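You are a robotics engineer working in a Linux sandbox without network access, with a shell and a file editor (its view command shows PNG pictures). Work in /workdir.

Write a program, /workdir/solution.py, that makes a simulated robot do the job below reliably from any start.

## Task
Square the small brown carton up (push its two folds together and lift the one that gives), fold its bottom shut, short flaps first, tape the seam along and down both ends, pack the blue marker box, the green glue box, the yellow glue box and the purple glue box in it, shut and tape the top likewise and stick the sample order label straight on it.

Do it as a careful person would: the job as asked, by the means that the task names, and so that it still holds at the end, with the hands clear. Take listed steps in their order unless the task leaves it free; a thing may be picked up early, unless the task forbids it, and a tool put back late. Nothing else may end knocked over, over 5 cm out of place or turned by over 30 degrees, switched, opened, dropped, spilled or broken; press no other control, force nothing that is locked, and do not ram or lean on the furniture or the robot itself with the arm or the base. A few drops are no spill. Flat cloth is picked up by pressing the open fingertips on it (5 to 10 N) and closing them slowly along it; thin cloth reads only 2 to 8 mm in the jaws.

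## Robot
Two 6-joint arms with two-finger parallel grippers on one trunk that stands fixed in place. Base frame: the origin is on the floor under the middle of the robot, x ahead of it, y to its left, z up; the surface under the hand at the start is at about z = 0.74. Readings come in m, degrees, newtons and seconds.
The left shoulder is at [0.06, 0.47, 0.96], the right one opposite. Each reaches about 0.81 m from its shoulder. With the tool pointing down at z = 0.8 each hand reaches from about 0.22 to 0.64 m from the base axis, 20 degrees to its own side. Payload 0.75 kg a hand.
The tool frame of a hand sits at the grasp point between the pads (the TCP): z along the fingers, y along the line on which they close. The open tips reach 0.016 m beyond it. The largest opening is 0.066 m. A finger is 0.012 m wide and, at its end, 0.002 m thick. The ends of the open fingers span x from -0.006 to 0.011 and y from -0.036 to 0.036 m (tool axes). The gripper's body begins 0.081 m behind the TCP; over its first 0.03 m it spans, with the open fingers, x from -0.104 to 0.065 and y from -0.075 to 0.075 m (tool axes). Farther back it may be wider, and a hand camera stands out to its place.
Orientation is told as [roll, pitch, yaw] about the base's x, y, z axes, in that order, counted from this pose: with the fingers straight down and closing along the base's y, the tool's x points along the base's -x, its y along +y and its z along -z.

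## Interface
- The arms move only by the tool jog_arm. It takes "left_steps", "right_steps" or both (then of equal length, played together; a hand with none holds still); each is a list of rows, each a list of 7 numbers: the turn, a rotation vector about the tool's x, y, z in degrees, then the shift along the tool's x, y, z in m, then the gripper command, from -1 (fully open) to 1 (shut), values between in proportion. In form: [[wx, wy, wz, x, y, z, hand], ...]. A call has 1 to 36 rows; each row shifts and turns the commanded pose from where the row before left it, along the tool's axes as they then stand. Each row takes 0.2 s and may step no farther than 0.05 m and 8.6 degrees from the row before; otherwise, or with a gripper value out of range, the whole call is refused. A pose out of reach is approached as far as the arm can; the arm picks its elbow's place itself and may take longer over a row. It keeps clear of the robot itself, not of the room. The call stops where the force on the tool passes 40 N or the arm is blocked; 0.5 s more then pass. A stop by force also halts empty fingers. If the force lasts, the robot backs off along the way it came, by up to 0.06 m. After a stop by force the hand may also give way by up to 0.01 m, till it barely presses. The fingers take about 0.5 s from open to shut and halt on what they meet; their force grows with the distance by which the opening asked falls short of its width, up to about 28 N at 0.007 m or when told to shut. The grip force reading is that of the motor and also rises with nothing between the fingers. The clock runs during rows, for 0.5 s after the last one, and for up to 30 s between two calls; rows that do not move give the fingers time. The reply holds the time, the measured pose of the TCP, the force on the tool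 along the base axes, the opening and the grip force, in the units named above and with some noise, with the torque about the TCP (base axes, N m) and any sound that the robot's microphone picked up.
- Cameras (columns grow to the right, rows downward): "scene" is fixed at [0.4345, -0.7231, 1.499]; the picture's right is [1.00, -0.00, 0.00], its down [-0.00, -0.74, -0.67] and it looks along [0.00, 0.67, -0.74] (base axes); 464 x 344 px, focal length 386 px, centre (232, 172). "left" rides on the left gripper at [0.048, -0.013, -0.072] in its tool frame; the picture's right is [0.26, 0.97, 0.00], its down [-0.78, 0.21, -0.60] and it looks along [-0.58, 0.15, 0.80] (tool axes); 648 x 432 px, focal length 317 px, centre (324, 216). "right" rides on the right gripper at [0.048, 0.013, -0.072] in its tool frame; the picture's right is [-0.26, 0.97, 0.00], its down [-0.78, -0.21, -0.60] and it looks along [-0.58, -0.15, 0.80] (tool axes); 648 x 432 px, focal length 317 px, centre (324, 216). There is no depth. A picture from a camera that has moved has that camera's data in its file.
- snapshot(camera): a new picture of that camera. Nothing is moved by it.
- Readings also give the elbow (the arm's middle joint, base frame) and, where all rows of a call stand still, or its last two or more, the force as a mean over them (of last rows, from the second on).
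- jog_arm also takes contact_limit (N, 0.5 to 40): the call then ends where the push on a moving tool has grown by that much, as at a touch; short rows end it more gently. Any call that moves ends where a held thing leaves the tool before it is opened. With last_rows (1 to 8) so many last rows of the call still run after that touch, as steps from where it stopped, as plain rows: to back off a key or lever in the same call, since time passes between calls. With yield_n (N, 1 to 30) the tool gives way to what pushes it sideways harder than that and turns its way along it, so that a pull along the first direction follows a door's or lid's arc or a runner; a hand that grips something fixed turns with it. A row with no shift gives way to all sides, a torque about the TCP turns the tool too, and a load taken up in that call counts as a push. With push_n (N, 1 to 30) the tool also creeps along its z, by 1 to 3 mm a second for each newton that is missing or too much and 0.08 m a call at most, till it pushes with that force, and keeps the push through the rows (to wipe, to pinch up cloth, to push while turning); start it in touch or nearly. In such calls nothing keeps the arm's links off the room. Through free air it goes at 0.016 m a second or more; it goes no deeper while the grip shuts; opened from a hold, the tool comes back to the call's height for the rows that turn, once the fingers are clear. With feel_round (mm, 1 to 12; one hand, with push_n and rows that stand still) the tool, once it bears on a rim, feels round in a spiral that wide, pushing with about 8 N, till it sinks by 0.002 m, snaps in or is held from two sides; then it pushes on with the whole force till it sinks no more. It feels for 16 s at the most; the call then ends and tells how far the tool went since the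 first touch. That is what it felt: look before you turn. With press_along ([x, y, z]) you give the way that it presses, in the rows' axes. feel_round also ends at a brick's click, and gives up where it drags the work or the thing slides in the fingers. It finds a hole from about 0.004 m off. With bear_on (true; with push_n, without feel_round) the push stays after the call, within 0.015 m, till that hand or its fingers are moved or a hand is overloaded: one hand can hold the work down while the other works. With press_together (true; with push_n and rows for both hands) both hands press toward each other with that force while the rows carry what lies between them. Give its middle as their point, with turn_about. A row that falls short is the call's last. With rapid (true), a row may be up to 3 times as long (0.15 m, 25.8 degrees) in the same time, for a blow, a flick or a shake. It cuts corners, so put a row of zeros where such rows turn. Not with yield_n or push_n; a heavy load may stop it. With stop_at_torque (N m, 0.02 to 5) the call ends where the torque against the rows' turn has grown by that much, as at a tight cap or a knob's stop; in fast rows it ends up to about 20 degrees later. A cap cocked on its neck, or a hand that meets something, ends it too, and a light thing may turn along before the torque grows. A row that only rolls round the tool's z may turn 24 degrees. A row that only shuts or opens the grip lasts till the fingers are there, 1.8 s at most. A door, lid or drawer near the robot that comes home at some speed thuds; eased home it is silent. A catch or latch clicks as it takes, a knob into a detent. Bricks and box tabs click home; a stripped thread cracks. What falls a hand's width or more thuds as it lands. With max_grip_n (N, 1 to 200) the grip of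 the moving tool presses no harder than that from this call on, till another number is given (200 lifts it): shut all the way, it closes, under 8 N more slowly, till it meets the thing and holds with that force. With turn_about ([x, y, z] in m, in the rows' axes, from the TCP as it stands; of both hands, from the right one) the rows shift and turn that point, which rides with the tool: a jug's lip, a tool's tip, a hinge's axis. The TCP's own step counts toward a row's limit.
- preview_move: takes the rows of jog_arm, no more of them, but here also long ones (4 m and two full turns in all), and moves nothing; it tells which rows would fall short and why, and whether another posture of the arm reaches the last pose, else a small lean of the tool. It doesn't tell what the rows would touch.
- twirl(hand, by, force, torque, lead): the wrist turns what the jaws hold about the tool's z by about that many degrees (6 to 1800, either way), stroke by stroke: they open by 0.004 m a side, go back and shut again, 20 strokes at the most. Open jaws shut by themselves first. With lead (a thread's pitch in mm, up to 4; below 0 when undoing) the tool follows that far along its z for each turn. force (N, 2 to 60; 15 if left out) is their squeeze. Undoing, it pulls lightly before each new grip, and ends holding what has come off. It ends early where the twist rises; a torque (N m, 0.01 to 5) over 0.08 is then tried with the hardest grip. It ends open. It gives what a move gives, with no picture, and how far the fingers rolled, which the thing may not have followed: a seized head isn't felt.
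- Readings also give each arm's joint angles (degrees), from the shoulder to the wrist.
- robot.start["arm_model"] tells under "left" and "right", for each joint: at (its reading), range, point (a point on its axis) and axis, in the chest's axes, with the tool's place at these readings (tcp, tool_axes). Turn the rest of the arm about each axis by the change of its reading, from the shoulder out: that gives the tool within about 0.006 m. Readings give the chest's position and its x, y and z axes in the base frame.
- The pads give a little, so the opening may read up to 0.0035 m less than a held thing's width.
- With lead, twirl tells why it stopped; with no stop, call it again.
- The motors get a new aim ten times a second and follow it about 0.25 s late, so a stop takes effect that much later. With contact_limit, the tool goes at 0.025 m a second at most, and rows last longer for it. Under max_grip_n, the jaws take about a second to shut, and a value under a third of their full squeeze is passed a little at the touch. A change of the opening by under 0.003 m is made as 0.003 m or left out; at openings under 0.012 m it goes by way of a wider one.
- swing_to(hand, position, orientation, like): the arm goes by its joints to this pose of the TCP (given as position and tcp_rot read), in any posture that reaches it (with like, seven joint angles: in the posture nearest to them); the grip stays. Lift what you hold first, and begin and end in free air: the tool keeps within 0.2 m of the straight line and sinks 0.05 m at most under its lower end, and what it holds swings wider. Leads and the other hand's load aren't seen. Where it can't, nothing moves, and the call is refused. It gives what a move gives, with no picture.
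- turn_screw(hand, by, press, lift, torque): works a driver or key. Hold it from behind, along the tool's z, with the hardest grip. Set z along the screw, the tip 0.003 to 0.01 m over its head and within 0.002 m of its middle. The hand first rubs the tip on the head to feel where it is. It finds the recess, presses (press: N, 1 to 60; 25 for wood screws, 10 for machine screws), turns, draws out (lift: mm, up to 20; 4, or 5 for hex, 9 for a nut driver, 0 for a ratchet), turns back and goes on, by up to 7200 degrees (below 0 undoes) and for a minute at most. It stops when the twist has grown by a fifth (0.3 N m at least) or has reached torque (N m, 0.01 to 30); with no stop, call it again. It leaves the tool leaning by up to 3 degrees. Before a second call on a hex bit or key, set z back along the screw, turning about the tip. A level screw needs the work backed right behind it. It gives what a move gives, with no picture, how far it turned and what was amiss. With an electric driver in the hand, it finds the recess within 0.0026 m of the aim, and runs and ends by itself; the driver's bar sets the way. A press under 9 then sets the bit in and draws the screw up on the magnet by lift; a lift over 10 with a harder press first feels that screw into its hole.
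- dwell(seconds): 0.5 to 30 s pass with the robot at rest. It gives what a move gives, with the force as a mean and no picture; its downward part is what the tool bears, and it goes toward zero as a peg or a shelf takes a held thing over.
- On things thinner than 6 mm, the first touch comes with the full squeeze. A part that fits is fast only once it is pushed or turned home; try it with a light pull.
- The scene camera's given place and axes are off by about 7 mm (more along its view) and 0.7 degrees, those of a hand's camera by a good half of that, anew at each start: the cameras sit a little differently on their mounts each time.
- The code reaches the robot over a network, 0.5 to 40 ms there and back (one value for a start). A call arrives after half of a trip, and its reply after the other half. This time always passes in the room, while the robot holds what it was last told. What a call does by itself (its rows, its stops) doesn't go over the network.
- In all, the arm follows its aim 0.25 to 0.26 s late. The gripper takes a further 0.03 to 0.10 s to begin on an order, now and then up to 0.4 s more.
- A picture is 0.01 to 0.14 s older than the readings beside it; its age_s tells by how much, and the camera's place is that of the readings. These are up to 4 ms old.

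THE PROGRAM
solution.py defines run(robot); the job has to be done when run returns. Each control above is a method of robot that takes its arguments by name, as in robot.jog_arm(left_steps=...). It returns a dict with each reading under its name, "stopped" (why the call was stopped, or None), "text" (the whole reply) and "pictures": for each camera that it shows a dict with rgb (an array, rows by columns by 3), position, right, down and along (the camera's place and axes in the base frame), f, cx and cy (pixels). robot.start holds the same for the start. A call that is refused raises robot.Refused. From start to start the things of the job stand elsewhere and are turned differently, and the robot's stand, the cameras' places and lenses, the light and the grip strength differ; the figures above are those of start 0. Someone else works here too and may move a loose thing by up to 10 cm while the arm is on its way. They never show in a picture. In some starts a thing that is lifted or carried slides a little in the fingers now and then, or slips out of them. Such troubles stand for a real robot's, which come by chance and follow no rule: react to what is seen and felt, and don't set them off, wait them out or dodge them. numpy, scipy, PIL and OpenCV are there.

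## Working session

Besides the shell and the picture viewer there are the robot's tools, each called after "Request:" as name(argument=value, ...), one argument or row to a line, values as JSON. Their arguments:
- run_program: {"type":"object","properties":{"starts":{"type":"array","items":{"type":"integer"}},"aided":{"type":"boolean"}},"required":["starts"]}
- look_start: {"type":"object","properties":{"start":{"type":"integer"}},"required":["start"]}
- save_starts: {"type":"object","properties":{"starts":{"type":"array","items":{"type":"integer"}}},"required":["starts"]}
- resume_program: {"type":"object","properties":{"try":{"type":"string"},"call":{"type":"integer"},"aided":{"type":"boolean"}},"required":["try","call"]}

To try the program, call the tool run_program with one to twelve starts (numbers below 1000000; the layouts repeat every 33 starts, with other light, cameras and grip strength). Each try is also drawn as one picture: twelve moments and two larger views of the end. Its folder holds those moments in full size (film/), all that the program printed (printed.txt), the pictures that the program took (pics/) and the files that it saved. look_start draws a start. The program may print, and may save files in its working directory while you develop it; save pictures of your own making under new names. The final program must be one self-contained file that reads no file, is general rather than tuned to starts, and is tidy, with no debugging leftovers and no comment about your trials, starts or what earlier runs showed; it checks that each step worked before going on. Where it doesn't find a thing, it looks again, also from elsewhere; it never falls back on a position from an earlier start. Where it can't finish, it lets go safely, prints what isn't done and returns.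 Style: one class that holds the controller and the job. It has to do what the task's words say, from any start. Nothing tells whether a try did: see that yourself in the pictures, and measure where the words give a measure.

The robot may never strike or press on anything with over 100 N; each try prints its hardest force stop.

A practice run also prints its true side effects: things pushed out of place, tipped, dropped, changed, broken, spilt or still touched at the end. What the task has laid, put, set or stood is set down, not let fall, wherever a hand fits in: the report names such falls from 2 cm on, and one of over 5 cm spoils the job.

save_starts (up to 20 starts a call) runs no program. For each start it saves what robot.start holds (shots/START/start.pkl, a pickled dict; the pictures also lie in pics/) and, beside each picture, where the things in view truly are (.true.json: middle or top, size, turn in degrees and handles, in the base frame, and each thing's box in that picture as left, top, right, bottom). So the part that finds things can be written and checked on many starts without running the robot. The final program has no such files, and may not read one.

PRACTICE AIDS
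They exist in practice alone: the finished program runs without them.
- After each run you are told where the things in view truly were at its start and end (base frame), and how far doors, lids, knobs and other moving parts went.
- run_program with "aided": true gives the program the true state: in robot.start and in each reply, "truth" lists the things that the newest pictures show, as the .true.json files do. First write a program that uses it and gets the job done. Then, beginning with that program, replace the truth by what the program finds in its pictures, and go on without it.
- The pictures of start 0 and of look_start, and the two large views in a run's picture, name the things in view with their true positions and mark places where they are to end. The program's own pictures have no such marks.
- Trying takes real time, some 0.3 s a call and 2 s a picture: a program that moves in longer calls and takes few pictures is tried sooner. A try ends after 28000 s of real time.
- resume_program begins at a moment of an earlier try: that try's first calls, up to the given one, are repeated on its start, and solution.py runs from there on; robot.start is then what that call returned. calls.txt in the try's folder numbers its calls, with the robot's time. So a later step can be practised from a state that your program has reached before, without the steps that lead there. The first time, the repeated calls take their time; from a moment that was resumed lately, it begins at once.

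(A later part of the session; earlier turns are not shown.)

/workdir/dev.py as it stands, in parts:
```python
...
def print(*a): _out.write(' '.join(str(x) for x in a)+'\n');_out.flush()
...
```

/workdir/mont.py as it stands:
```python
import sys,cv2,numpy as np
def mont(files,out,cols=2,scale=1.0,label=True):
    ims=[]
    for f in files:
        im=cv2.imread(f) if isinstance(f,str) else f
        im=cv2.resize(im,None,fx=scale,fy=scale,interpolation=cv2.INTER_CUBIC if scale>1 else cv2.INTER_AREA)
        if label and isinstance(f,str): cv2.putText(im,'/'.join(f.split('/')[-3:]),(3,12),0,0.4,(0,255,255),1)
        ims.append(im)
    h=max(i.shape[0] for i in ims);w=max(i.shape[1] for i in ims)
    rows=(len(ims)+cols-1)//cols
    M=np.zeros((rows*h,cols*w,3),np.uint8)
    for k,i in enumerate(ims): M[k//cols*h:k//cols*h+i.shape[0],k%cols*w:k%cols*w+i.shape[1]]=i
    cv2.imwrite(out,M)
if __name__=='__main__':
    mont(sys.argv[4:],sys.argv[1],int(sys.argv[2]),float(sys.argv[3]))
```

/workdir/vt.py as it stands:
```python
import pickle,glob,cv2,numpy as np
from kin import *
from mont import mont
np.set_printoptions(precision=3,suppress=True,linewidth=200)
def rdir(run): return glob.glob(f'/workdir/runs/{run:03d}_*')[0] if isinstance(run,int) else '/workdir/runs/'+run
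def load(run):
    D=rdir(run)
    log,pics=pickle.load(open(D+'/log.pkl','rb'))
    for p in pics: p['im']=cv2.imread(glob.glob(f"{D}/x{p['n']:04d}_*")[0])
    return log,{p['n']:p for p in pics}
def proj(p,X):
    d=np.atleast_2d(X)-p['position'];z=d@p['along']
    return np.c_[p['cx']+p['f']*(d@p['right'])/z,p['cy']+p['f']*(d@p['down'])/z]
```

View /workdir/v/a.png

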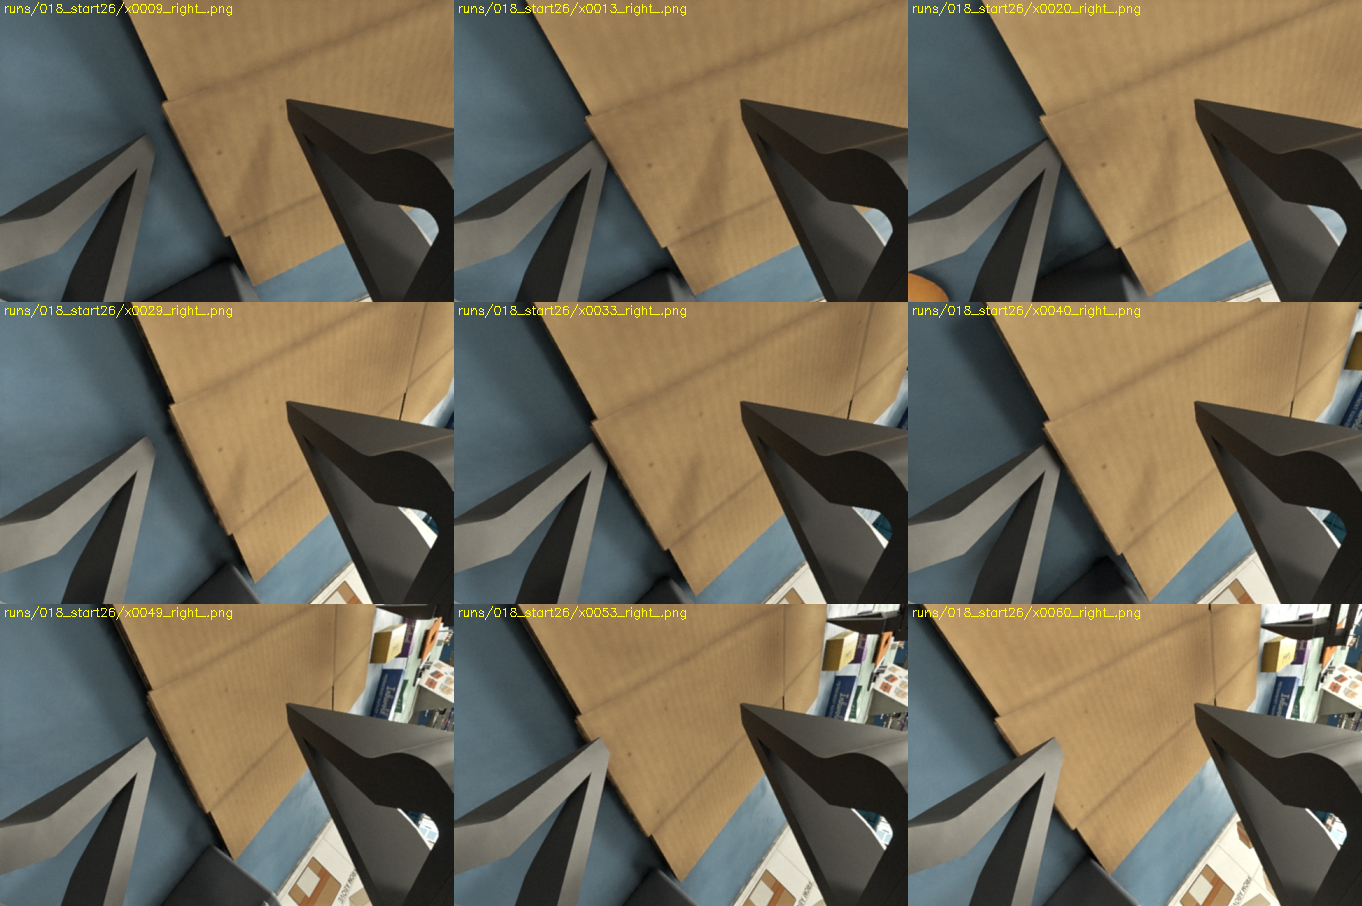

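```bash
cd /workdir; cat runs/008_start26/out.txt | cut -c1-170; cat runs/007_start15/out.txt | cut -c1-170| head -24; python3 - <<'E'
from vt import *
log,pics=load(18)
for t in pics[3]['truth']:
    if 'wall' in t['name'] or t['name'].endswith('carton'): print(t)
ims=[cv2.imread(f) for f in ('runs/015_start26/x0020_left_.png','runs/016_start26/x0029_left_.png','runs/008_start26/x0014_left_.png','runs/008_start26/x0015_right_.png')]
mont([i[40:260,100:540] for i in ims],'v/a.png',2,1.7)
E
```

```text
[4] settled L (454,100,776) e(3,7,-7) F(-1,1,2) g66| R (500,-367,777) e(1,4,3) F(2,0,2) g66| B[478 -49 742] y-84 t0 LW2 
STOP 5 stopped in row 6 (left hand): the force on the tool changed by as much as was asked; the commanded pose now lies on the row's line, as far along as the tool got
[5] touch L (452,99,764) e(0,0,0) F(0,-1,2) g66| R (499,-368,776) e(1,3,3) F(-2,0,0) g66| B[478 -49 742] y-84 t0 LW2 
[6] up L (451,100,764) e(0,1,-4) F(2,-2,0) g66| R (499,-368,776) e(1,3,3) F(-2,0,0) g66| B[478 -49 742] y-84 t0 LW2 
STOP 7 stopped in row 7 (right hand): the force on the tool changed by as much as was asked; the commanded pose now lies on the row's line, as far along as the tool got
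[7] touch L (451,100,764) e(-1,1,-4) F(-3,0,2) g66| R (500,-368,763) e(0,0,0) F(-2,0,4) g66| B[478 -49 742] y-84 t0 LW2 
[8] up L (451,100,764) e(-1,1,-4) F(-2,0,1) g66| R (499,-368,763) e(0,0,-4) F(2,0,-1) g66| B[478 -49 742] y-84 t0 LW2 
MARK down 8
[9] touch L (454,82,770) e(1,2,2) F(-5,4,4) g66| R (498,-352,763) e(0,-4,-3) F(5,-2,0) g66| B[478 -49 742] y-84 t0 LW2 
[10] push L (455,82,770) e(1,2,2) F(-5,7,4) g66| R (499,-351,763) e(2,-9,-4) F(5,-6,1) g66| B[478 -49 742] y-84 t0 LW2 
[11] push L (456,83,770) e(2,3,2) F(-4,8,6) g66| R (500,-350,763) e(4,-14,-4) F(5,-10,2) g66| B[479 -48 742] y-84 t0 LW2 
[12] push L (458,84,770) e(4,5,2) F(-5,10,8) g66| R (500,-348,763) e(4,-18,-4) F(5,-12,1) g66| B[480 -46 742] y-84 t0 LW2 
[16] arc 10 L (459,86,770) e(5,6,2) F(-6,12,8) g66| R (498,-345,784) e(2,-17,-12) F(5,-10,-3) g66| B[481 -45 749] y-85 t3 LW2 RW2 
[17] arc 20 L (460,86,770) e(6,7,2) F(-4,12,9) g66| R (498,-341,813) e(3,-21,-12) F(3,-12,-1) g66| B[481 -44 757] y-85 t7 LW2 RW2 
[18] arc 30 L (461,88,770) e(7,8,2) F(-4,12,10) g66| R (498,-334,840) e(4,-27,-11) F(-1,-17,0) g66| B[483 -41 765] y-85 t11 LW2 RW2 
[20] arc 40 L (464,91,770) e(11,12,2) F(-5,17,11) g66| R (499,-324,865) e(7,-34,-11) F(-1,-22,3) g66| B[485 -36 773] y-85 t15 LW2 RW2 
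[21] arc 50 L (465,89,771) e(11,10,3) F(0,10,9) g66| R (492,-280,885) e(2,-10,-12) F(-1,-5,0) g66| B[485 -45 742] y-86 t0 LW53 RW53 
[22] arc 60 L (466,88,772) e(12,9,4) F(-1,9,10) g66| R (490,-255,903) e(4,-9,-11) F(1,-4,-1) g66| B[486 -48 742] y-86 t0 LW64 RW64 
[24] arc 70 L (459,82,771) e(5,2,3) F(0,3,3) g66| R (486,-224,916) e(2,-6,-10) F(-2,-2,-3) g66| B[487 -58 756] y-86 t7 LW69 RW69 
[25] arc 80 L (458,82,771) e(5,2,3) F(-1,2,2) g66| R (482,-195,930) e(1,-5,-4) F(-2,-3,0) g66| B[487 -50 787] y-85 t22 LW55 RW55 
[26] arc 90 L (458,81,771) e(4,2,3) F(-1,3,2) g66| R (480,-166,940) e(2,-5,3) F(-5,-4,0) g66| B[486 -40 808] y-85 t34 LW43 RW43 
[28] arc 100 L (459,82,771) e(5,3,3) F(-1,6,3) g66| R (484,-145,944) e(9,-13,10) F(-5,-12,7) g66| B[488 -30 819] y-85 t40 LW38 RW38 
[31] off L (456,80,770) e(3,1,2) F(-1,0,1) g66| R (488,-230,952) e(3,1,-12) F(6,2,-1) g66| B[488 -47 793] y-85 t25 LW39 RW39 
[32] later L (456,80,769) e(2,1,1) F(-1,1,2) g66| R (488,-231,953) e(2,0,-11) F(4,1,-1) g66| B[488 -47 792] y-85 t25 LW39 RW39 
[4] settled L (373,184,777) e(1,-2,6) F(-3,2,6) g66| R (495,-268,778) e(3,5,6) F(2,-1,2) g66| B[411  40 742] y-75 t0 LW2 RW2 
STOP 5 stopped in row 3 (left hand): the force on the tool changed by as much as was asked; the commanded pose now lies on the row's line, as far along as the tool got
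[5] touch L (373,183,776) e(0,0,0) F(2,0,1) g66| R (495,-268,778) e(3,5,6) F(1,0,-1) g66| B[411  40 742] y-75 t0 LW2 RW2 
[6] up L (372,184,777) e(-1,2,-3) F(4,-1,-2) g66| R (495,-268,778) e(3,5,6) F(0,0,0) g66| B[411  40 742] y-75 t0 LW2 RW2 
STOP 7 stopped in row 7 (right hand): the force on the tool changed by as much as was asked; the commanded pose now lies on the row's line, as far along as the tool got
[7] touch L (372,185,777) e(-1,2,-3) F(-1,-1,1) g66| R (495,-267,765) e(0,0,0) F(-1,0,4) g66| B[411  40 742] y-75 t0 LW2 RW2 
[8] up L (372,185,777) e(-1,2,-3) F(1,0,1) g66| R (495,-268,765) e(-1,0,-4) F(1,0,1) g66| B[411  40 742] y-75 t0 LW2 RW2 
MARK down 8
[9] touch L (377,167,780) e(-1,3,0) F(-4,2,3) g66| R (490,-250,766) e(-1,-1,-3) F(6,0,-2) g66| B[411  40 742] y-75 t0 LW2 RW2 
[10] push L (377,167,780) e(-1,3,0) F(-3,1,2) g66| R (488,-245,765) e(-1,-2,-4) F(4,1,-2) g66| B[411  40 742] y-75 t0 LW2 RW2 
[11] push L (377,166,780) e(-1,3,0) F(-2,2,2) g66| R (487,-239,766) e(0,-3,-3) F(4,0,-1) g66| B[411  44 742] y-75 t0 LW2 RW2 
[12] push L (377,166,780) e(-1,3,0) F(-2,2,1) g66| R (485,-234,765) e(0,-3,-4) F(5,1,-1) g66| B[411  49 743] y-76 t1 LW2 RW2 
[13] push L (377,166,780) e(-1,3,0) F(-2,2,2) g66| R (484,-228,765) e(0,-3,-4) F(5,-1,-2) g66| B[410  54 743] y-76 t1 LW2 RW2 
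[17] arc 10 L (378,166,780) e(0,2,0) F(-2,2,2) g66| R (483,-224,788) e(0,-2,-11) F(6,2,-3) g66| B[410  55 742] y-76 t0 LW2 RW2 
[18] arc 20 L (378,166,780) e(0,2,0) F(-3,2,2) g66| R (480,-217,815) e(-1,-2,-12) F(3,0,-3) g66| B[410  55 742] y-76 t0 LW2 RW2 
[19] arc 30 L (378,166,780) e(0,2,0) F(-3,1,3) g66| R (476,-205,840) e(-2,-2,-14) F(-2,0,-3) g66| B[410  55 742] y-76 t0 LW2 RW2 
[21] arc 40 L (378,166,780) e(0,2,0) F(-2,1,2) g66| R (473,-189,863) e(-1,-3,-15) F(-1,0,-3) g66| B[410  55 742] y-76 t0 LW2 RW2 
[22] arc 50 L (378,166,780) e(0,2,0) F(-2,1,1) g66| R (469,-169,884) e(1,-2,-16) F(-2,0,-2) g66| B[410  55 742] y-76 t0 LW2 RW2 
[23] arc 60 L (378,165,780) e(0,2,0) F(-2,1,2) g66| R (464,-146,900) e(2,-3,-17) F(-1,-1,-3) g66| B[410  55 742] y-76 t0 LW2 RW2 
[25] arc 70 L (378,165,780) e(0,2,-1) F(-2,1,1) g66| R (457,-118,913) e(2,-2,-16) F(-2,-1,-3) g66| B[410  55 742] y-76 t0 LW2 RW2 
[26] arc 80 L (378,165,780) e(0,2,-1) F(-2,1,0) g66| R (450,-91,930) e(3,-2,-7) F(-3,-3,0) g66| B[410  55 742] y-76 t0 LW2 RW2 
[27] arc 90 L (378,165,780) e(0,1,0) F(-1,1,1) g66| R (443,-63,940) e(3,-2,1) F(-6,-5,0) g66| B[410  55 742] y-76 t0 LW2 RW2 
[29] arc 100 L (378,165,780) e(0,1,0) F(-2,1,1) g66| R (437,-34,937) e(4,-2,1) F(-7,-4,-1) g66| B[410  55 742] y-76 t0 LW2 RW2 
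[32] off L (378,165,780) e(0,1,-1) F(-1,2,2) g66| R (464,-125,953) e(6,3,-14) F(7,4,-1) g66| B[410  55 742] y-76 t0 LW2 RW2 
{'name': 'small brown carton', 'centre': [0.478, -0.049, 0.742], 'size': [0.24, 0.101, 0.004], 'yaw': -84.0, 'tilt': 0, 'foot_top_z': [0.74, 0.743]}
{'name': 'small brown carton left wall', 'centre': [0.474, -0.015, 0.749], 'moves': 'turns', 'axis': [-0.99, -0.1, 0.0], 'pivot': [0.483, -0.099, 0.75], 'now': 2.0, 'shut_open': [90.0, 0.0]}
{'name': 'small brown carton back wall', 'centre': [0.496, -0.218, 0.752], 'moves': 'turns', 'axis': [-0.99, -0.1, 0.0], 'pivot': [0.508, -0.338, 0.75], 'now': 178.0, 'shut_open': [90.0, 0.0]}
```

View /workdir/v/a.png

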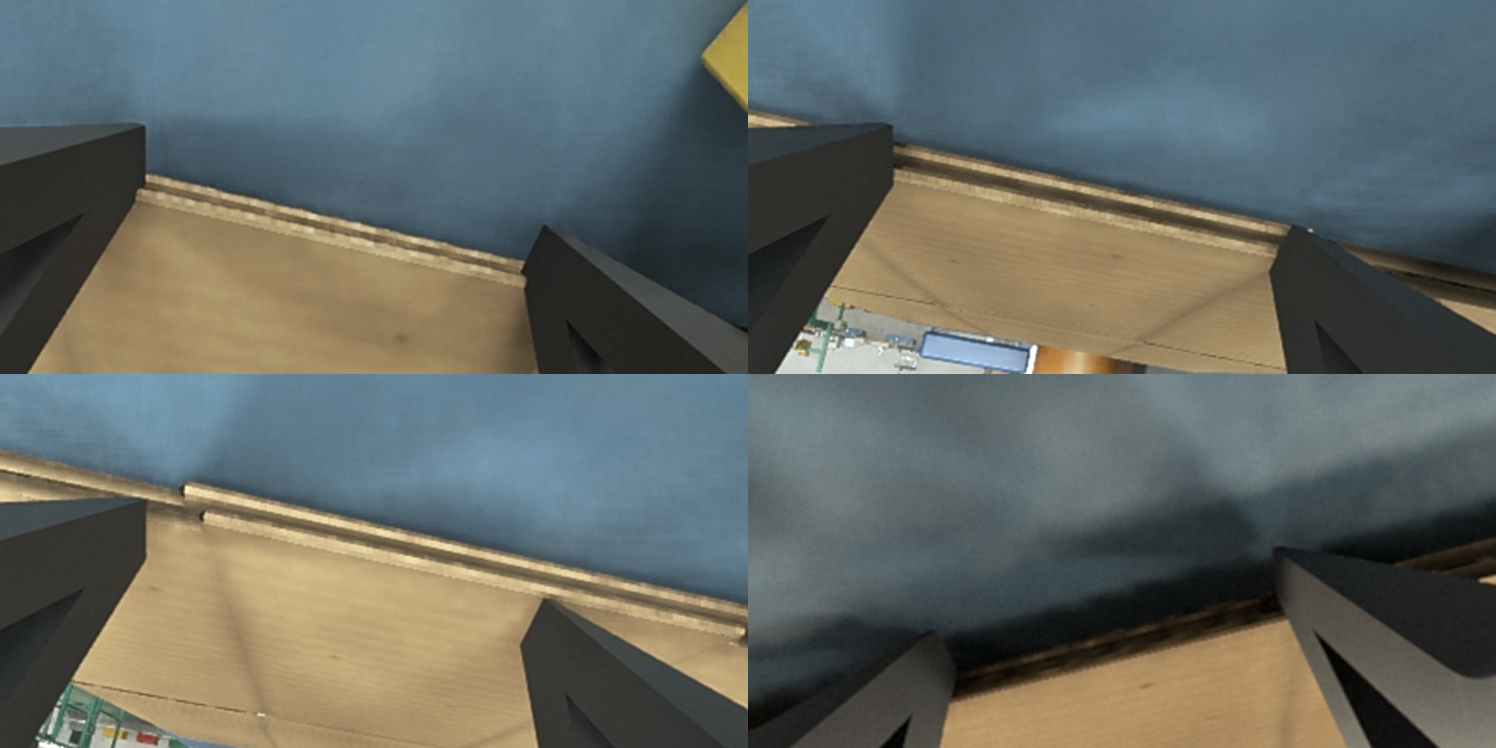

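```bash
cd /workdir && ls && cat src/00_head.py src/05_math.py src/10_motion.py
```

```text
an1.py
an2.py
an3.py
an4.py
b.sh
ba.py
ctl0.py
dev.py
ex
kin.py
lib.py
lst.py
mk.py
mont.py
pics
runs
sh.sh
shots
solution.py
src
start0
v
vt.py
"""Square up a carton, tape its bottom, pack four boxes, tape its top and label it."""
import cv2
import numpy as np
import scipy.sparse as sparse
from scipy.optimize import least_squares
from scipy.spatial.transform import Rotation

X, Y, Z = np.eye(3)
HANDS = LEFT, RIGHT = 'left', 'right'
SIDE = {LEFT: 1., RIGHT: -1.}
TABLE = .74

# The arms. Angles are in degrees, lengths in metres.
SHOULDER = {h: np.array([.06, .47 * SIDE[h], .96]) for h in HANDS}
JOINT_SIGN = {LEFT: np.array([-1., 1, 1, -1, 1, -1]), RIGHT: np.ones(6)}
JOINT_MIN = np.array([-175., -104, 2, -175, -105, -175])
JOINT_MAX = np.array([175., 70, 178, 175, 126, 175])
UPPER_ARM, FOREARM, HAND_LENGTH = np.array([.0595, 0, .3]), .3, .2
TOOL_DOWN = np.diag([-1., 1, -1])
FRICTION = np.array([.19, .98, .40, .16, .20, .20])
SAG = np.array([0, .27, .10, .45, .30, 0])
OPEN, TIP = .066, .016
GIVE = np.array([0, .20, .25, 1., 1., 1.])


class Trouble(Exception):
    """A step did not work."""


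def sin(a):
    return np.sin(np.radians(a))


def cos(a):
    return np.cos(np.radians(a))


def atan(y, x):
    return np.degrees(np.arctan2(y, x))


def wrap(a, period=360.):
    return (a + period / 2) % period - period / 2


def norm(v):
    return np.linalg.norm(v, axis=-1)


def unit(v):
    v = np.asarray(v, float)
    return v / norm(v)[..., None]


def rx(a):
    c, s = cos(a), sin(a)
    return np.array([[1, 0, 0], [0, c, -s], [0, s, c]])


def ry(a):
    c, s = cos(a), sin(a)
    return np.array([[c, 0, s], [0, 1, 0], [-s, 0, c]])


def rz(a):
    c, s = cos(a), sin(a)
    return np.array([[c, -s, 0], [s, c, 0], [0, 0, 1]])


def rot(vector):
    return Rotation.from_rotvec(vector, degrees=True).as_matrix()


def rotvec(R):
    return Rotation.from_matrix(R).as_rotvec(degrees=True)


def frame(z, x):
    """The axes whose z is given and whose x is as near as can be to the given one."""
    z = unit(z)
    x = unit(np.asarray(x, float) - z * np.dot(x, z))
    return np.column_stack([x, np.cross(z, x), z])


def pose(p=(0, 0, 0), R=np.eye(3)):
    T = np.eye(4)
    T[:3, :3], T[:3, 3] = R, p
    return T


def inverse(T):
    return pose(-T[:3, :3].T @ T[:3, 3], T[:3, :3].T)


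def carry(T, points):
    return np.asarray(points, float) @ T[:3, :3].T + T[:3, 3]


def shifted(T, step):
    return pose(T[:3, 3] + step, T[:3, :3])


def turned(T, vector, about):
    R = rot(vector)
    return pose(about - R @ about, R) @ T


def blend(A, B, t):
    return pose(A[:3, 3] + t * (B[:3, 3] - A[:3, 3]), A[:3, :3] @ rot(t * rotvec(A[:3, :3].T @ B[:3, :3])))


def apart(A, B):
    return norm(A[:3, 3] - B[:3, 3]), norm(rotvec(A[:3, :3].T @ B[:3, :3]))


def chain(hand, q):
    """The tool's pose, the joints' axes and a point on each of them."""
    q = q * JOINT_SIGN[hand]
    waist = rz(q[0])
    upper = waist @ ry(q[1])
    fore = upper @ ry(q[2])
    rolled = fore @ rz(q[3])
    tool = rolled @ ry(q[4]) @ rz(q[5])
    shoulder = SHOULDER[hand]
    elbow = shoulder + upper @ UPPER_ARM
    wrist = elbow + fore[:, 2] * FOREARM
    axes = np.array([Z, waist[:, 1], waist[:, 1], fore[:, 2], rolled[:, 1], tool[:, 2]]) * JOINT_SIGN[hand][:, None]
    return pose(wrist + tool[:, 2] * HAND_LENGTH, tool), axes, np.array([shoulder] * 2 + [elbow] + [wrist] * 3)


def forward(hand, q):
    return chain(hand, q)[0]


def postures(hand, T, margin=0.):
    """All joint angles, with the elbow up, that put the tool at T."""
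    wrist = T[:3, 3] - T[:3, 2] * HAND_LENGTH - SHOULDER[hand]
    upper, offset = norm(UPPER_ARM), atan(UPPER_ARM[0], UPPER_ARM[2])
    c = (wrist @ wrist - upper ** 2 - FOREARM ** 2) / (2 * upper * FOREARM)
    if abs(c) > cos(2 * margin):
        return []
    bend = np.degrees(np.arccos(c))
    q1, q3 = atan(wrist[1], wrist[0]), bend + offset
    q2 = atan(norm(wrist[:2]), wrist[2]) - atan(FOREARM * sin(bend), upper + FOREARM * c) - offset
    M = (rz(q1) @ ry(q2 + q3)).T @ T[:3, :3]
    q5 = np.degrees(np.arccos(np.clip(M[2, 2], -1, 1)))
    both = [np.array([q1, q2, q3, atan(s * M[1, 2], s * M[0, 2]), s * q5, atan(s * M[2, 1], -s * M[2, 0])])
            * JOINT_SIGN[hand] for s in (1, -1)]
    return [q for q in both if np.all(q >= JOINT_MIN + margin) and np.all(q <= JOINT_MAX - margin)]


def nearest_posture(hand, T, q, margin=0.):
    return min(postures(hand, T, margin), key=lambda p: np.abs(p - q).sum(), default=None)


class Packer:
    """The controller and the job."""

    def __init__(self, robot):
        self.robot = robot
        self.reply = robot.start
        self.zero = {h: np.zeros(6) for h in HANDS}
        self.aim = {h: self.read(h) for h in HANDS}
        self.goal = {h: self.joints(h) for h in HANDS}
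        self.lead = {h: np.zeros(6) for h in HANDS}
        self.trim = {h: np.zeros(6) for h in HANDS}
        self.gap = {h: OPEN for h in HANDS}
        self.load = {h: (0., np.zeros(3)) for h in HANDS}

    # ---- Readings and motion

    def call(self, name, **arguments):
        reply = getattr(self.robot, name)(**arguments)
        if 'left_position' in reply:
            self.reply = reply
        return reply

    def read(self, hand):
        R = Rotation.from_euler('xyz', self.reply[hand + '_tcp_rot'], degrees=True).as_matrix() @ TOOL_DOWN
        return pose(self.reply[hand + '_position'], R)

    def joints(self, hand):
        return np.delete(self.reply[hand + '_joint angles'], 2) + self.zero[hand]

    def tool(self, hand):
        """Where the tool truly is."""
        q = self.joints(hand)
        return forward(hand, q) @ inverse(forward(hand, q - self.zero[hand])) @ self.read(hand)

    def target(self, hand):
        return forward(hand, self.goal[hand])

    def force(self, hand):
        return np.array(self.reply[hand + '_ft_force'])

    def opening(self, hand):
        return self.reply[hand + '_finger_gap']

    def command(self, hand):
        """The pose to ask for so that the arm gets to its goal despite friction, sag and its zero errors."""
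        T, axes, origins = chain(hand, self.goal[hand])
        mass, centre = self.load[hand]
        arms = origins[3] + .08 * T[:3, 2] - origins, carry(T, centre) - origins
        own, held = (np.sum(axes * np.cross(arm, -9.81 * Z), axis=1) for arm in arms)
        q = self.goal[hand] - self.zero[hand] + FRICTION * self.lead[hand] + self.trim[hand]
        return forward(hand, np.clip(q - SAG * own - GIVE * mass * held, JOINT_MIN + .1, JOINT_MAX - .1))

    def play(self, paths, hold=1, **options):
        """Follow lists of joint angles, one for each row. Returns why the robot stopped, or None."""
        count = max(len(p) for p in paths.values()) + hold
        for first in range(0, count, 36):
            steps = {}
            for hand, path in paths.items():
                rows = steps[hand + '_steps'] = []
                for k in range(first, min(first + 36, count)):
                    q = path[min(k, len(path) - 1)]
                    step, self.goal[hand] = q - self.goal[hand], q
                    self.lead[hand] = np.clip(self.lead[hand] + step / .06, -1, 1)
                    self.trim[hand] = self.trim[hand] * np.exp(-np.abs(step).max() / 15)
                    aim = self.command(hand)
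                    far, turn = apart(self.aim[hand], aim)
                    aim = blend(self.aim[hand], aim, 1 / max(1, far / .0495, turn / 8.5))
                    row, self.aim[hand] = inverse(self.aim[hand]) @ aim, aim
                    rows.append([*rotvec(row[:3, :3]).tolist(), *row[:3, 3].tolist(), 1 - 2 * self.gap[hand] / OPEN])
            stopped = self.call('jog_arm', **steps, **options)['stopped']
            if stopped:
                for hand in paths:
                    self.adopt(hand)
                return stopped
        return None

    def adopt(self, hand):
        self.goal[hand], self.lead[hand], self.trim[hand] = self.joints(hand), np.zeros(6), np.zeros(6)
        self.aim[hand] = self.command(hand)

    def move(self, ways, speed=.12, turn=30., **options):
        """Take the tools along straight lines through their poses, in step with each other."""
        ways = {h: [self.target(h)] + (way if isinstance(way, list) else [way]) for h, way in ways.items()}
        paths = {h: [self.goal[h]] for h in ways}
        for leg in range(1, max(len(way) for way in ways.values())):
            ends = {h: (way[min(leg - 1, len(way) - 1)], way[min(leg, len(way) - 1)]) for h, way in ways.items()}
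            seconds = max(max(far / speed, angle / turn) for far, angle in (apart(*e) for e in ends.values()))
            rows = max(1, int(np.ceil(seconds / .2 - 1e-6)))
            for hand, path in paths.items():
                for k in range(1, rows + 1):
                    q = nearest_posture(hand, blend(*ends[hand], k / rows), path[-1])
                    if q is None or np.abs(q - path[-1]).max() > 40:
                        raise Trouble(f'the {hand} arm cannot follow its way')
                    path.append(q)
        return self.play({h: path[1:] for h, path in paths.items()}, **options)

    def sweep(self, ways, **options):
        """Take the arms through lists of joint angles."""
        paths = {}
        for hand, way in ways.items():
            paths[hand], start = [], self.goal[hand]
            for end in way:
                marks = [forward(hand, q) for q in np.linspace(start, end, 9)]
                far, angle = np.max([apart(a, b) for a, b in zip(marks, marks[1:])], axis=0) * 8
                rows = int(max(far / .04, angle / 7.5, np.abs(end - start).max() / 9)) + 1
                paths[hand] += list(np.linspace(start, end, rows + 1)[1:])
                start = end
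        return self.play(paths, **options)

    def settle(self, hands, tolerance=.0015, tries=2):
        """In free air, take out what is left between the goal and the arm."""
        for _ in range(tries):
            off = [h for h in hands if apart(self.tool(h), self.target(h))[0] > tolerance]
            for hand in off:
                error = self.goal[hand] - self.joints(hand)
                wrong = np.abs(error) > .07
                behind = np.sign(error) == np.sign(self.lead[hand])
                self.trim[hand] = self.trim[hand] + wrong * error * np.where(behind, 1, .5)
                self.lead[hand] = np.where(wrong, np.sign(error), self.lead[hand])
            if off:
                self.play({h: [self.goal[h]] for h in off})

    def anchor(self, hand):
        """In free air, make the robot's commanded pose known again."""
        aim = self.command(hand)
        angles = Rotation.from_matrix(aim[:3, :3] @ TOOL_DOWN).as_euler('xyz', degrees=True)
        like = np.insert(self.goal[hand] - self.zero[hand], 2, 0)
        self.call('swing_to', hand=hand, position=aim[:3, 3].tolist(), orientation=angles.tolist(), like=like.tolist())
        self.aim[hand] = aim

    def grip(self, gaps, rows=4, **options):
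        self.gap.update(gaps)
        return self.play({h: [self.goal[h]] for h in gaps}, hold=rows, **options)
```

```bash
cd /workdir && cat dev.py ex/h.py mk.py sh.sh mont.py && cat ex/a6.py && ls runs ex
```

```text
import pickle
np.set_printoptions(precision=3,suppress=True,linewidth=200)
_out=open('out.txt','w')
def print(*a): _out.write(' '.join(str(x) for x in a)+'\n');_out.flush()
def I(v): return '('+','.join(str(int(round(x))) for x in v)+')'
def tool(d,a): return frame(d*sin(a)-Z*cos(a),-d*cos(a)-Z*sin(a))
def tips(p,R): return pose(np.asarray(p)-R[:,2]*TIP,R)
class Dev(Packer):
    def __init__(s,robot,state=None):
        s.n=0;s.log=[];s.pics=[];s.T={};s.tag=''
        Packer.__init__(s,robot)
        if state: s.__dict__.update(state)
        for t in robot.start.get('truth',[]): s.T[t['name']]=t
    def call(s,name,**a):
        r=Packer.call(s,name,**a);s.n+=1
        for t in r.get('truth',[]): s.T[t['name']]=t
        rd={k:v for k,v in s.reply.items() if k not in('pictures','text')}
        s.log.append(dict(n=s.n,kind=name,aim=dict(s.aim),goal=dict(s.goal),lead=dict(s.lead),trim=dict(s.trim),r=rd))
        if name=='snapshot':
            c=a['camera'];p=r['pictures'][c]
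            cv2.imwrite(f'x{s.n:04d}_{c}_{s.tag}.png',p['rgb'][:,:,::-1])
            s.pics.append(dict(n=s.n,c=c,tag=s.tag,cam={k:v for k,v in p.items() if k!='rgb'},r=rd,truth=r.get('truth'),zero=dict(s.zero),mount=dict(getattr(s,'mount',{}))))
        if r.get('stopped'): print('STOP',s.n,r['stopped'][:200])
        extra=[l[:200] for l in r.get('text','').split('\n') if not l.startswith(('left_','right_','time','chest','truth','stopped','left joints','right joints','stops so far')) and l.strip() and name!='snapshot']
        if extra and not r.get('stopped'): print(s.n,extra)
        return r
    def snap(s,*cams,tag=''):
        s.tag=tag
        for c in cams: s.call('snapshot',camera=c)
        s.tag=''
    def cstr(s):
        o=''
        for t in sorted(s.reply.get('truth',[]),key=lambda t:t['name']):
            n=t['name']
            if n=='small brown carton': o=f"B{I(np.array(t['centre'])*1e3)} y{t['yaw']:.0f} t{t['tilt']} "+o
            elif 'now' in t and (abs(t['now'])>1.5) and 'back wall' not in n and 'right wall' not in n: o+=''.join(w[0] for w in n.split()[3:] if w!='flap').upper()+f"{t['now']:.0f} "
        return o
    def tell(s,tag='',hands=HANDS):
        o=f'[{s.n}] {tag} '
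        for h in hands: o+=f"{h[0].upper()}{I(s.tool(h)[:3,3]*1e3)} e{I((s.tool(h)-s.target(h))[:3,3]*1e3)} F{I(s.force(h))} g{s.opening(h)*1e3:.0f}| "
        print(o+s.cstr())
    def part(s,n): return s.T['small brown carton '+n]
    def mark(s,name):
        st={k:v for k,v in s.__dict__.items() if k not in('robot','reply','log','pics')}
        pickle.dump(st,open(f'state_{name}.pkl','wb'));print('MARK',name,s.n)
    def goto(s,ways,**o):
        return s.sweep({h:[nearest_posture(h,T,s.goal[h]) for T in (w if isinstance(w,list) else [w])] for h,w in ways.items()},**o)
def run(robot):
    c=Dev(robot,STATE)
    try: job(c)
    except Exception:
        import traceback;print(traceback.format_exc()[-900:])
    finally: pickle.dump((c.log,c.pics),open('log.pkl','wb'))
def boot26(c):
    c.zero={LEFT:np.array([1.2,.65,-.64,-4.02,.79,.34]),RIGHT:np.array([.92,.75,-.53,-2.2,-.06,2.63])}
    for h in HANDS: c.goal[h]=c.joints(h);c.anchor(h)
def cart(c):
    """front wall centre, axes u (along front wall), v (into carton), w (towards the top), angle"""
    o=np.array(c.T['small brown carton']['centre']);w=-unit(c.part('left wall')['axis'])
    u=unit(c.part('front top flap')['axis']);u=unit(u-w*(u@w))
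    return o,u,np.cross(u,w),w,c.part('left wall')['now']
def vee(C,e,m,r,th,depth,gap=OPEN,flip=1):
    """corner C, top wall direction e, its outward normal m"""
    d=sin(r)*e-cos(r)*m;n=-cos(r)*e-sin(r)*m
    a=min(gap/cos(r),gap*(cos(r)+sin(r)/np.tan(np.radians(th))))
    B=C+a*e+gap*n;B=B-d*max(0,(B-C)@d-depth)
    return tips(B-n*gap/2,frame(d,flip*np.cross(n,d)))
def diamond(mid,u,up,th,rl,rr,depth,over):
    L,W=.245,.175
    D=np.sqrt(L*L+W*W+2*L*W*cos(th))-over;al=atan(L*sin(th),W+L*cos(th));be=th-al
    return {LEFT:vee(mid-u*D/2,u*cos(al)+up*sin(al),-u*sin(al)+up*cos(al),rl,th,depth,flip=FL),RIGHT:vee(mid+u*D/2,-u*cos(be)+up*sin(be),u*sin(be)+up*cos(be),rr,th,depth,flip=FR)}
FL,FR=1,-1
import sys,pickle,base64,glob
src=''.join(open(f).read() for f in sorted(glob.glob('/workdir/src/[0-8]*.py')))
if sys.argv[1]=='final':
    open('/workdir/solution.py','w').write(src+open('/workdir/src/99_run.py').read());sys.exit()
if sys.argv[1]=='lib':
    open('/workdir/lib.py','w').write(src);sys.exit()
st='STATE=None\n'
if len(sys.argv)>2:
    f=glob.glob(sys.argv[2])[0]
    st='import base64\nSTATE=pickle.loads(base64.b64decode(%r))\n'%base64.b64encode(open(f,'rb').read())
    print('resume',f,'at call',pickle.load(open(f,'rb'))['n'])
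open('/workdir/solution.py','w').write(src+open('/workdir/dev.py').read()+st+open('/workdir/ex/h.py').read()+open(sys.argv[1]).read())
#!/bin/bash
# sh.sh [cols scale pattern] : print + montage of latest run
D=$(ls -d /workdir/runs/* | sort -V | tail -1); echo $D; cat $D/out.txt
cd /workdir; python3 mont.py v/a.png ${1:-4} ${2:-0.75} $(find $D -name "x*${3}*.png" | sort)
import sys,cv2,numpy as np
def mont(files,out,cols=2,scale=1.0,label=True):
    ims=[]
    for f in files:
        im=cv2.imread(f) if isinstance(f,str) else f
        im=cv2.resize(im,None,fx=scale,fy=scale,interpolation=cv2.INTER_CUBIC if scale>1 else cv2.INTER_AREA)
        if label and isinstance(f,str): cv2.putText(im,'/'.join(f.split('/')[-3:]),(3,12),0,0.4,(0,255,255),1)
        ims.append(im)
    h=max(i.shape[0] for i in ims);w=max(i.shape[1] for i in ims)
    rows=(len(ims)+cols-1)//cols
    M=np.zeros((rows*h,cols*w,3),np.uint8)
    for k,i in enumerate(ims): M[k//cols*h:k//cols*h+i.shape[0],k%cols*w:k%cols*w+i.shape[1]]=i
    cv2.imwrite(out,M)
if __name__=='__main__':
    mont(sys.argv[4:],sys.argv[1],int(sys.argv[2]),float(sys.argv[3]))
def job(c):
    boot26(c);c.snap('scene')
    def fold():
        t=c.part('back wall');b=c.T['small brown carton'];return I(np.array(t['pivot'])*1e3)
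    for r,sq in ((18,.004),(35,.004),(50,.004)):
        o,u,v,w,th=cart(c);o[2]=.74;o=o-.03*w
        if th>8: break
        RL=tool(u,12)
        def flat(d,z,zl=.002): return {LEFT:tips(o-(.130+d)*u+zl*Z,RL),RIGHT:vee(o+(.292+d)*u+(z+.006)*Z,-u,Z,r,2,.005/cos(r),flip=FR)}
        c.move(flat(.014,.06,.06),speed=.2);c.move(flat(.014,.01,.01),speed=.08);c.settle(HANDS);c.move(flat(.014,.0005),speed=.03);c.tell(f'down r={r}')
        c.snap(RIGHT,'scene')
        for d in (0,-sq):
            c.move(flat(d,.0005),speed=.03);c.tell(f'push {d}');print('      ',fold())
        c.snap(RIGHT,'scene')
        for z in (.004,.008,.012,.018,.03):
            c.move(flat(-sq-z*.2,z),speed=.02);c.tell(f'lift {z}');print('      ',fold())
        c.snap(RIGHT,'scene')
        c.move(flat(.0,.003),speed=.04);c.move(flat(.02,.003),speed=.04);c.move(flat(.02,.06,.06),speed=.1);c.tell('off')
ex:
_.py
a1.py
a2.py
a3.py
a4.py
a5.py
a6.py
cal.py
g1.py
g2.py
g3.py
g4.py
gc.py
h.py

runs:
002_start1
004_start0
005_start0
006_start9
007_start15
008_start26
009_start26
010_start26
011_start26
012_start26
013_start26
014_start13
014_start19
014_start26
015_start26
016_start26
017_start26
018_start26
```

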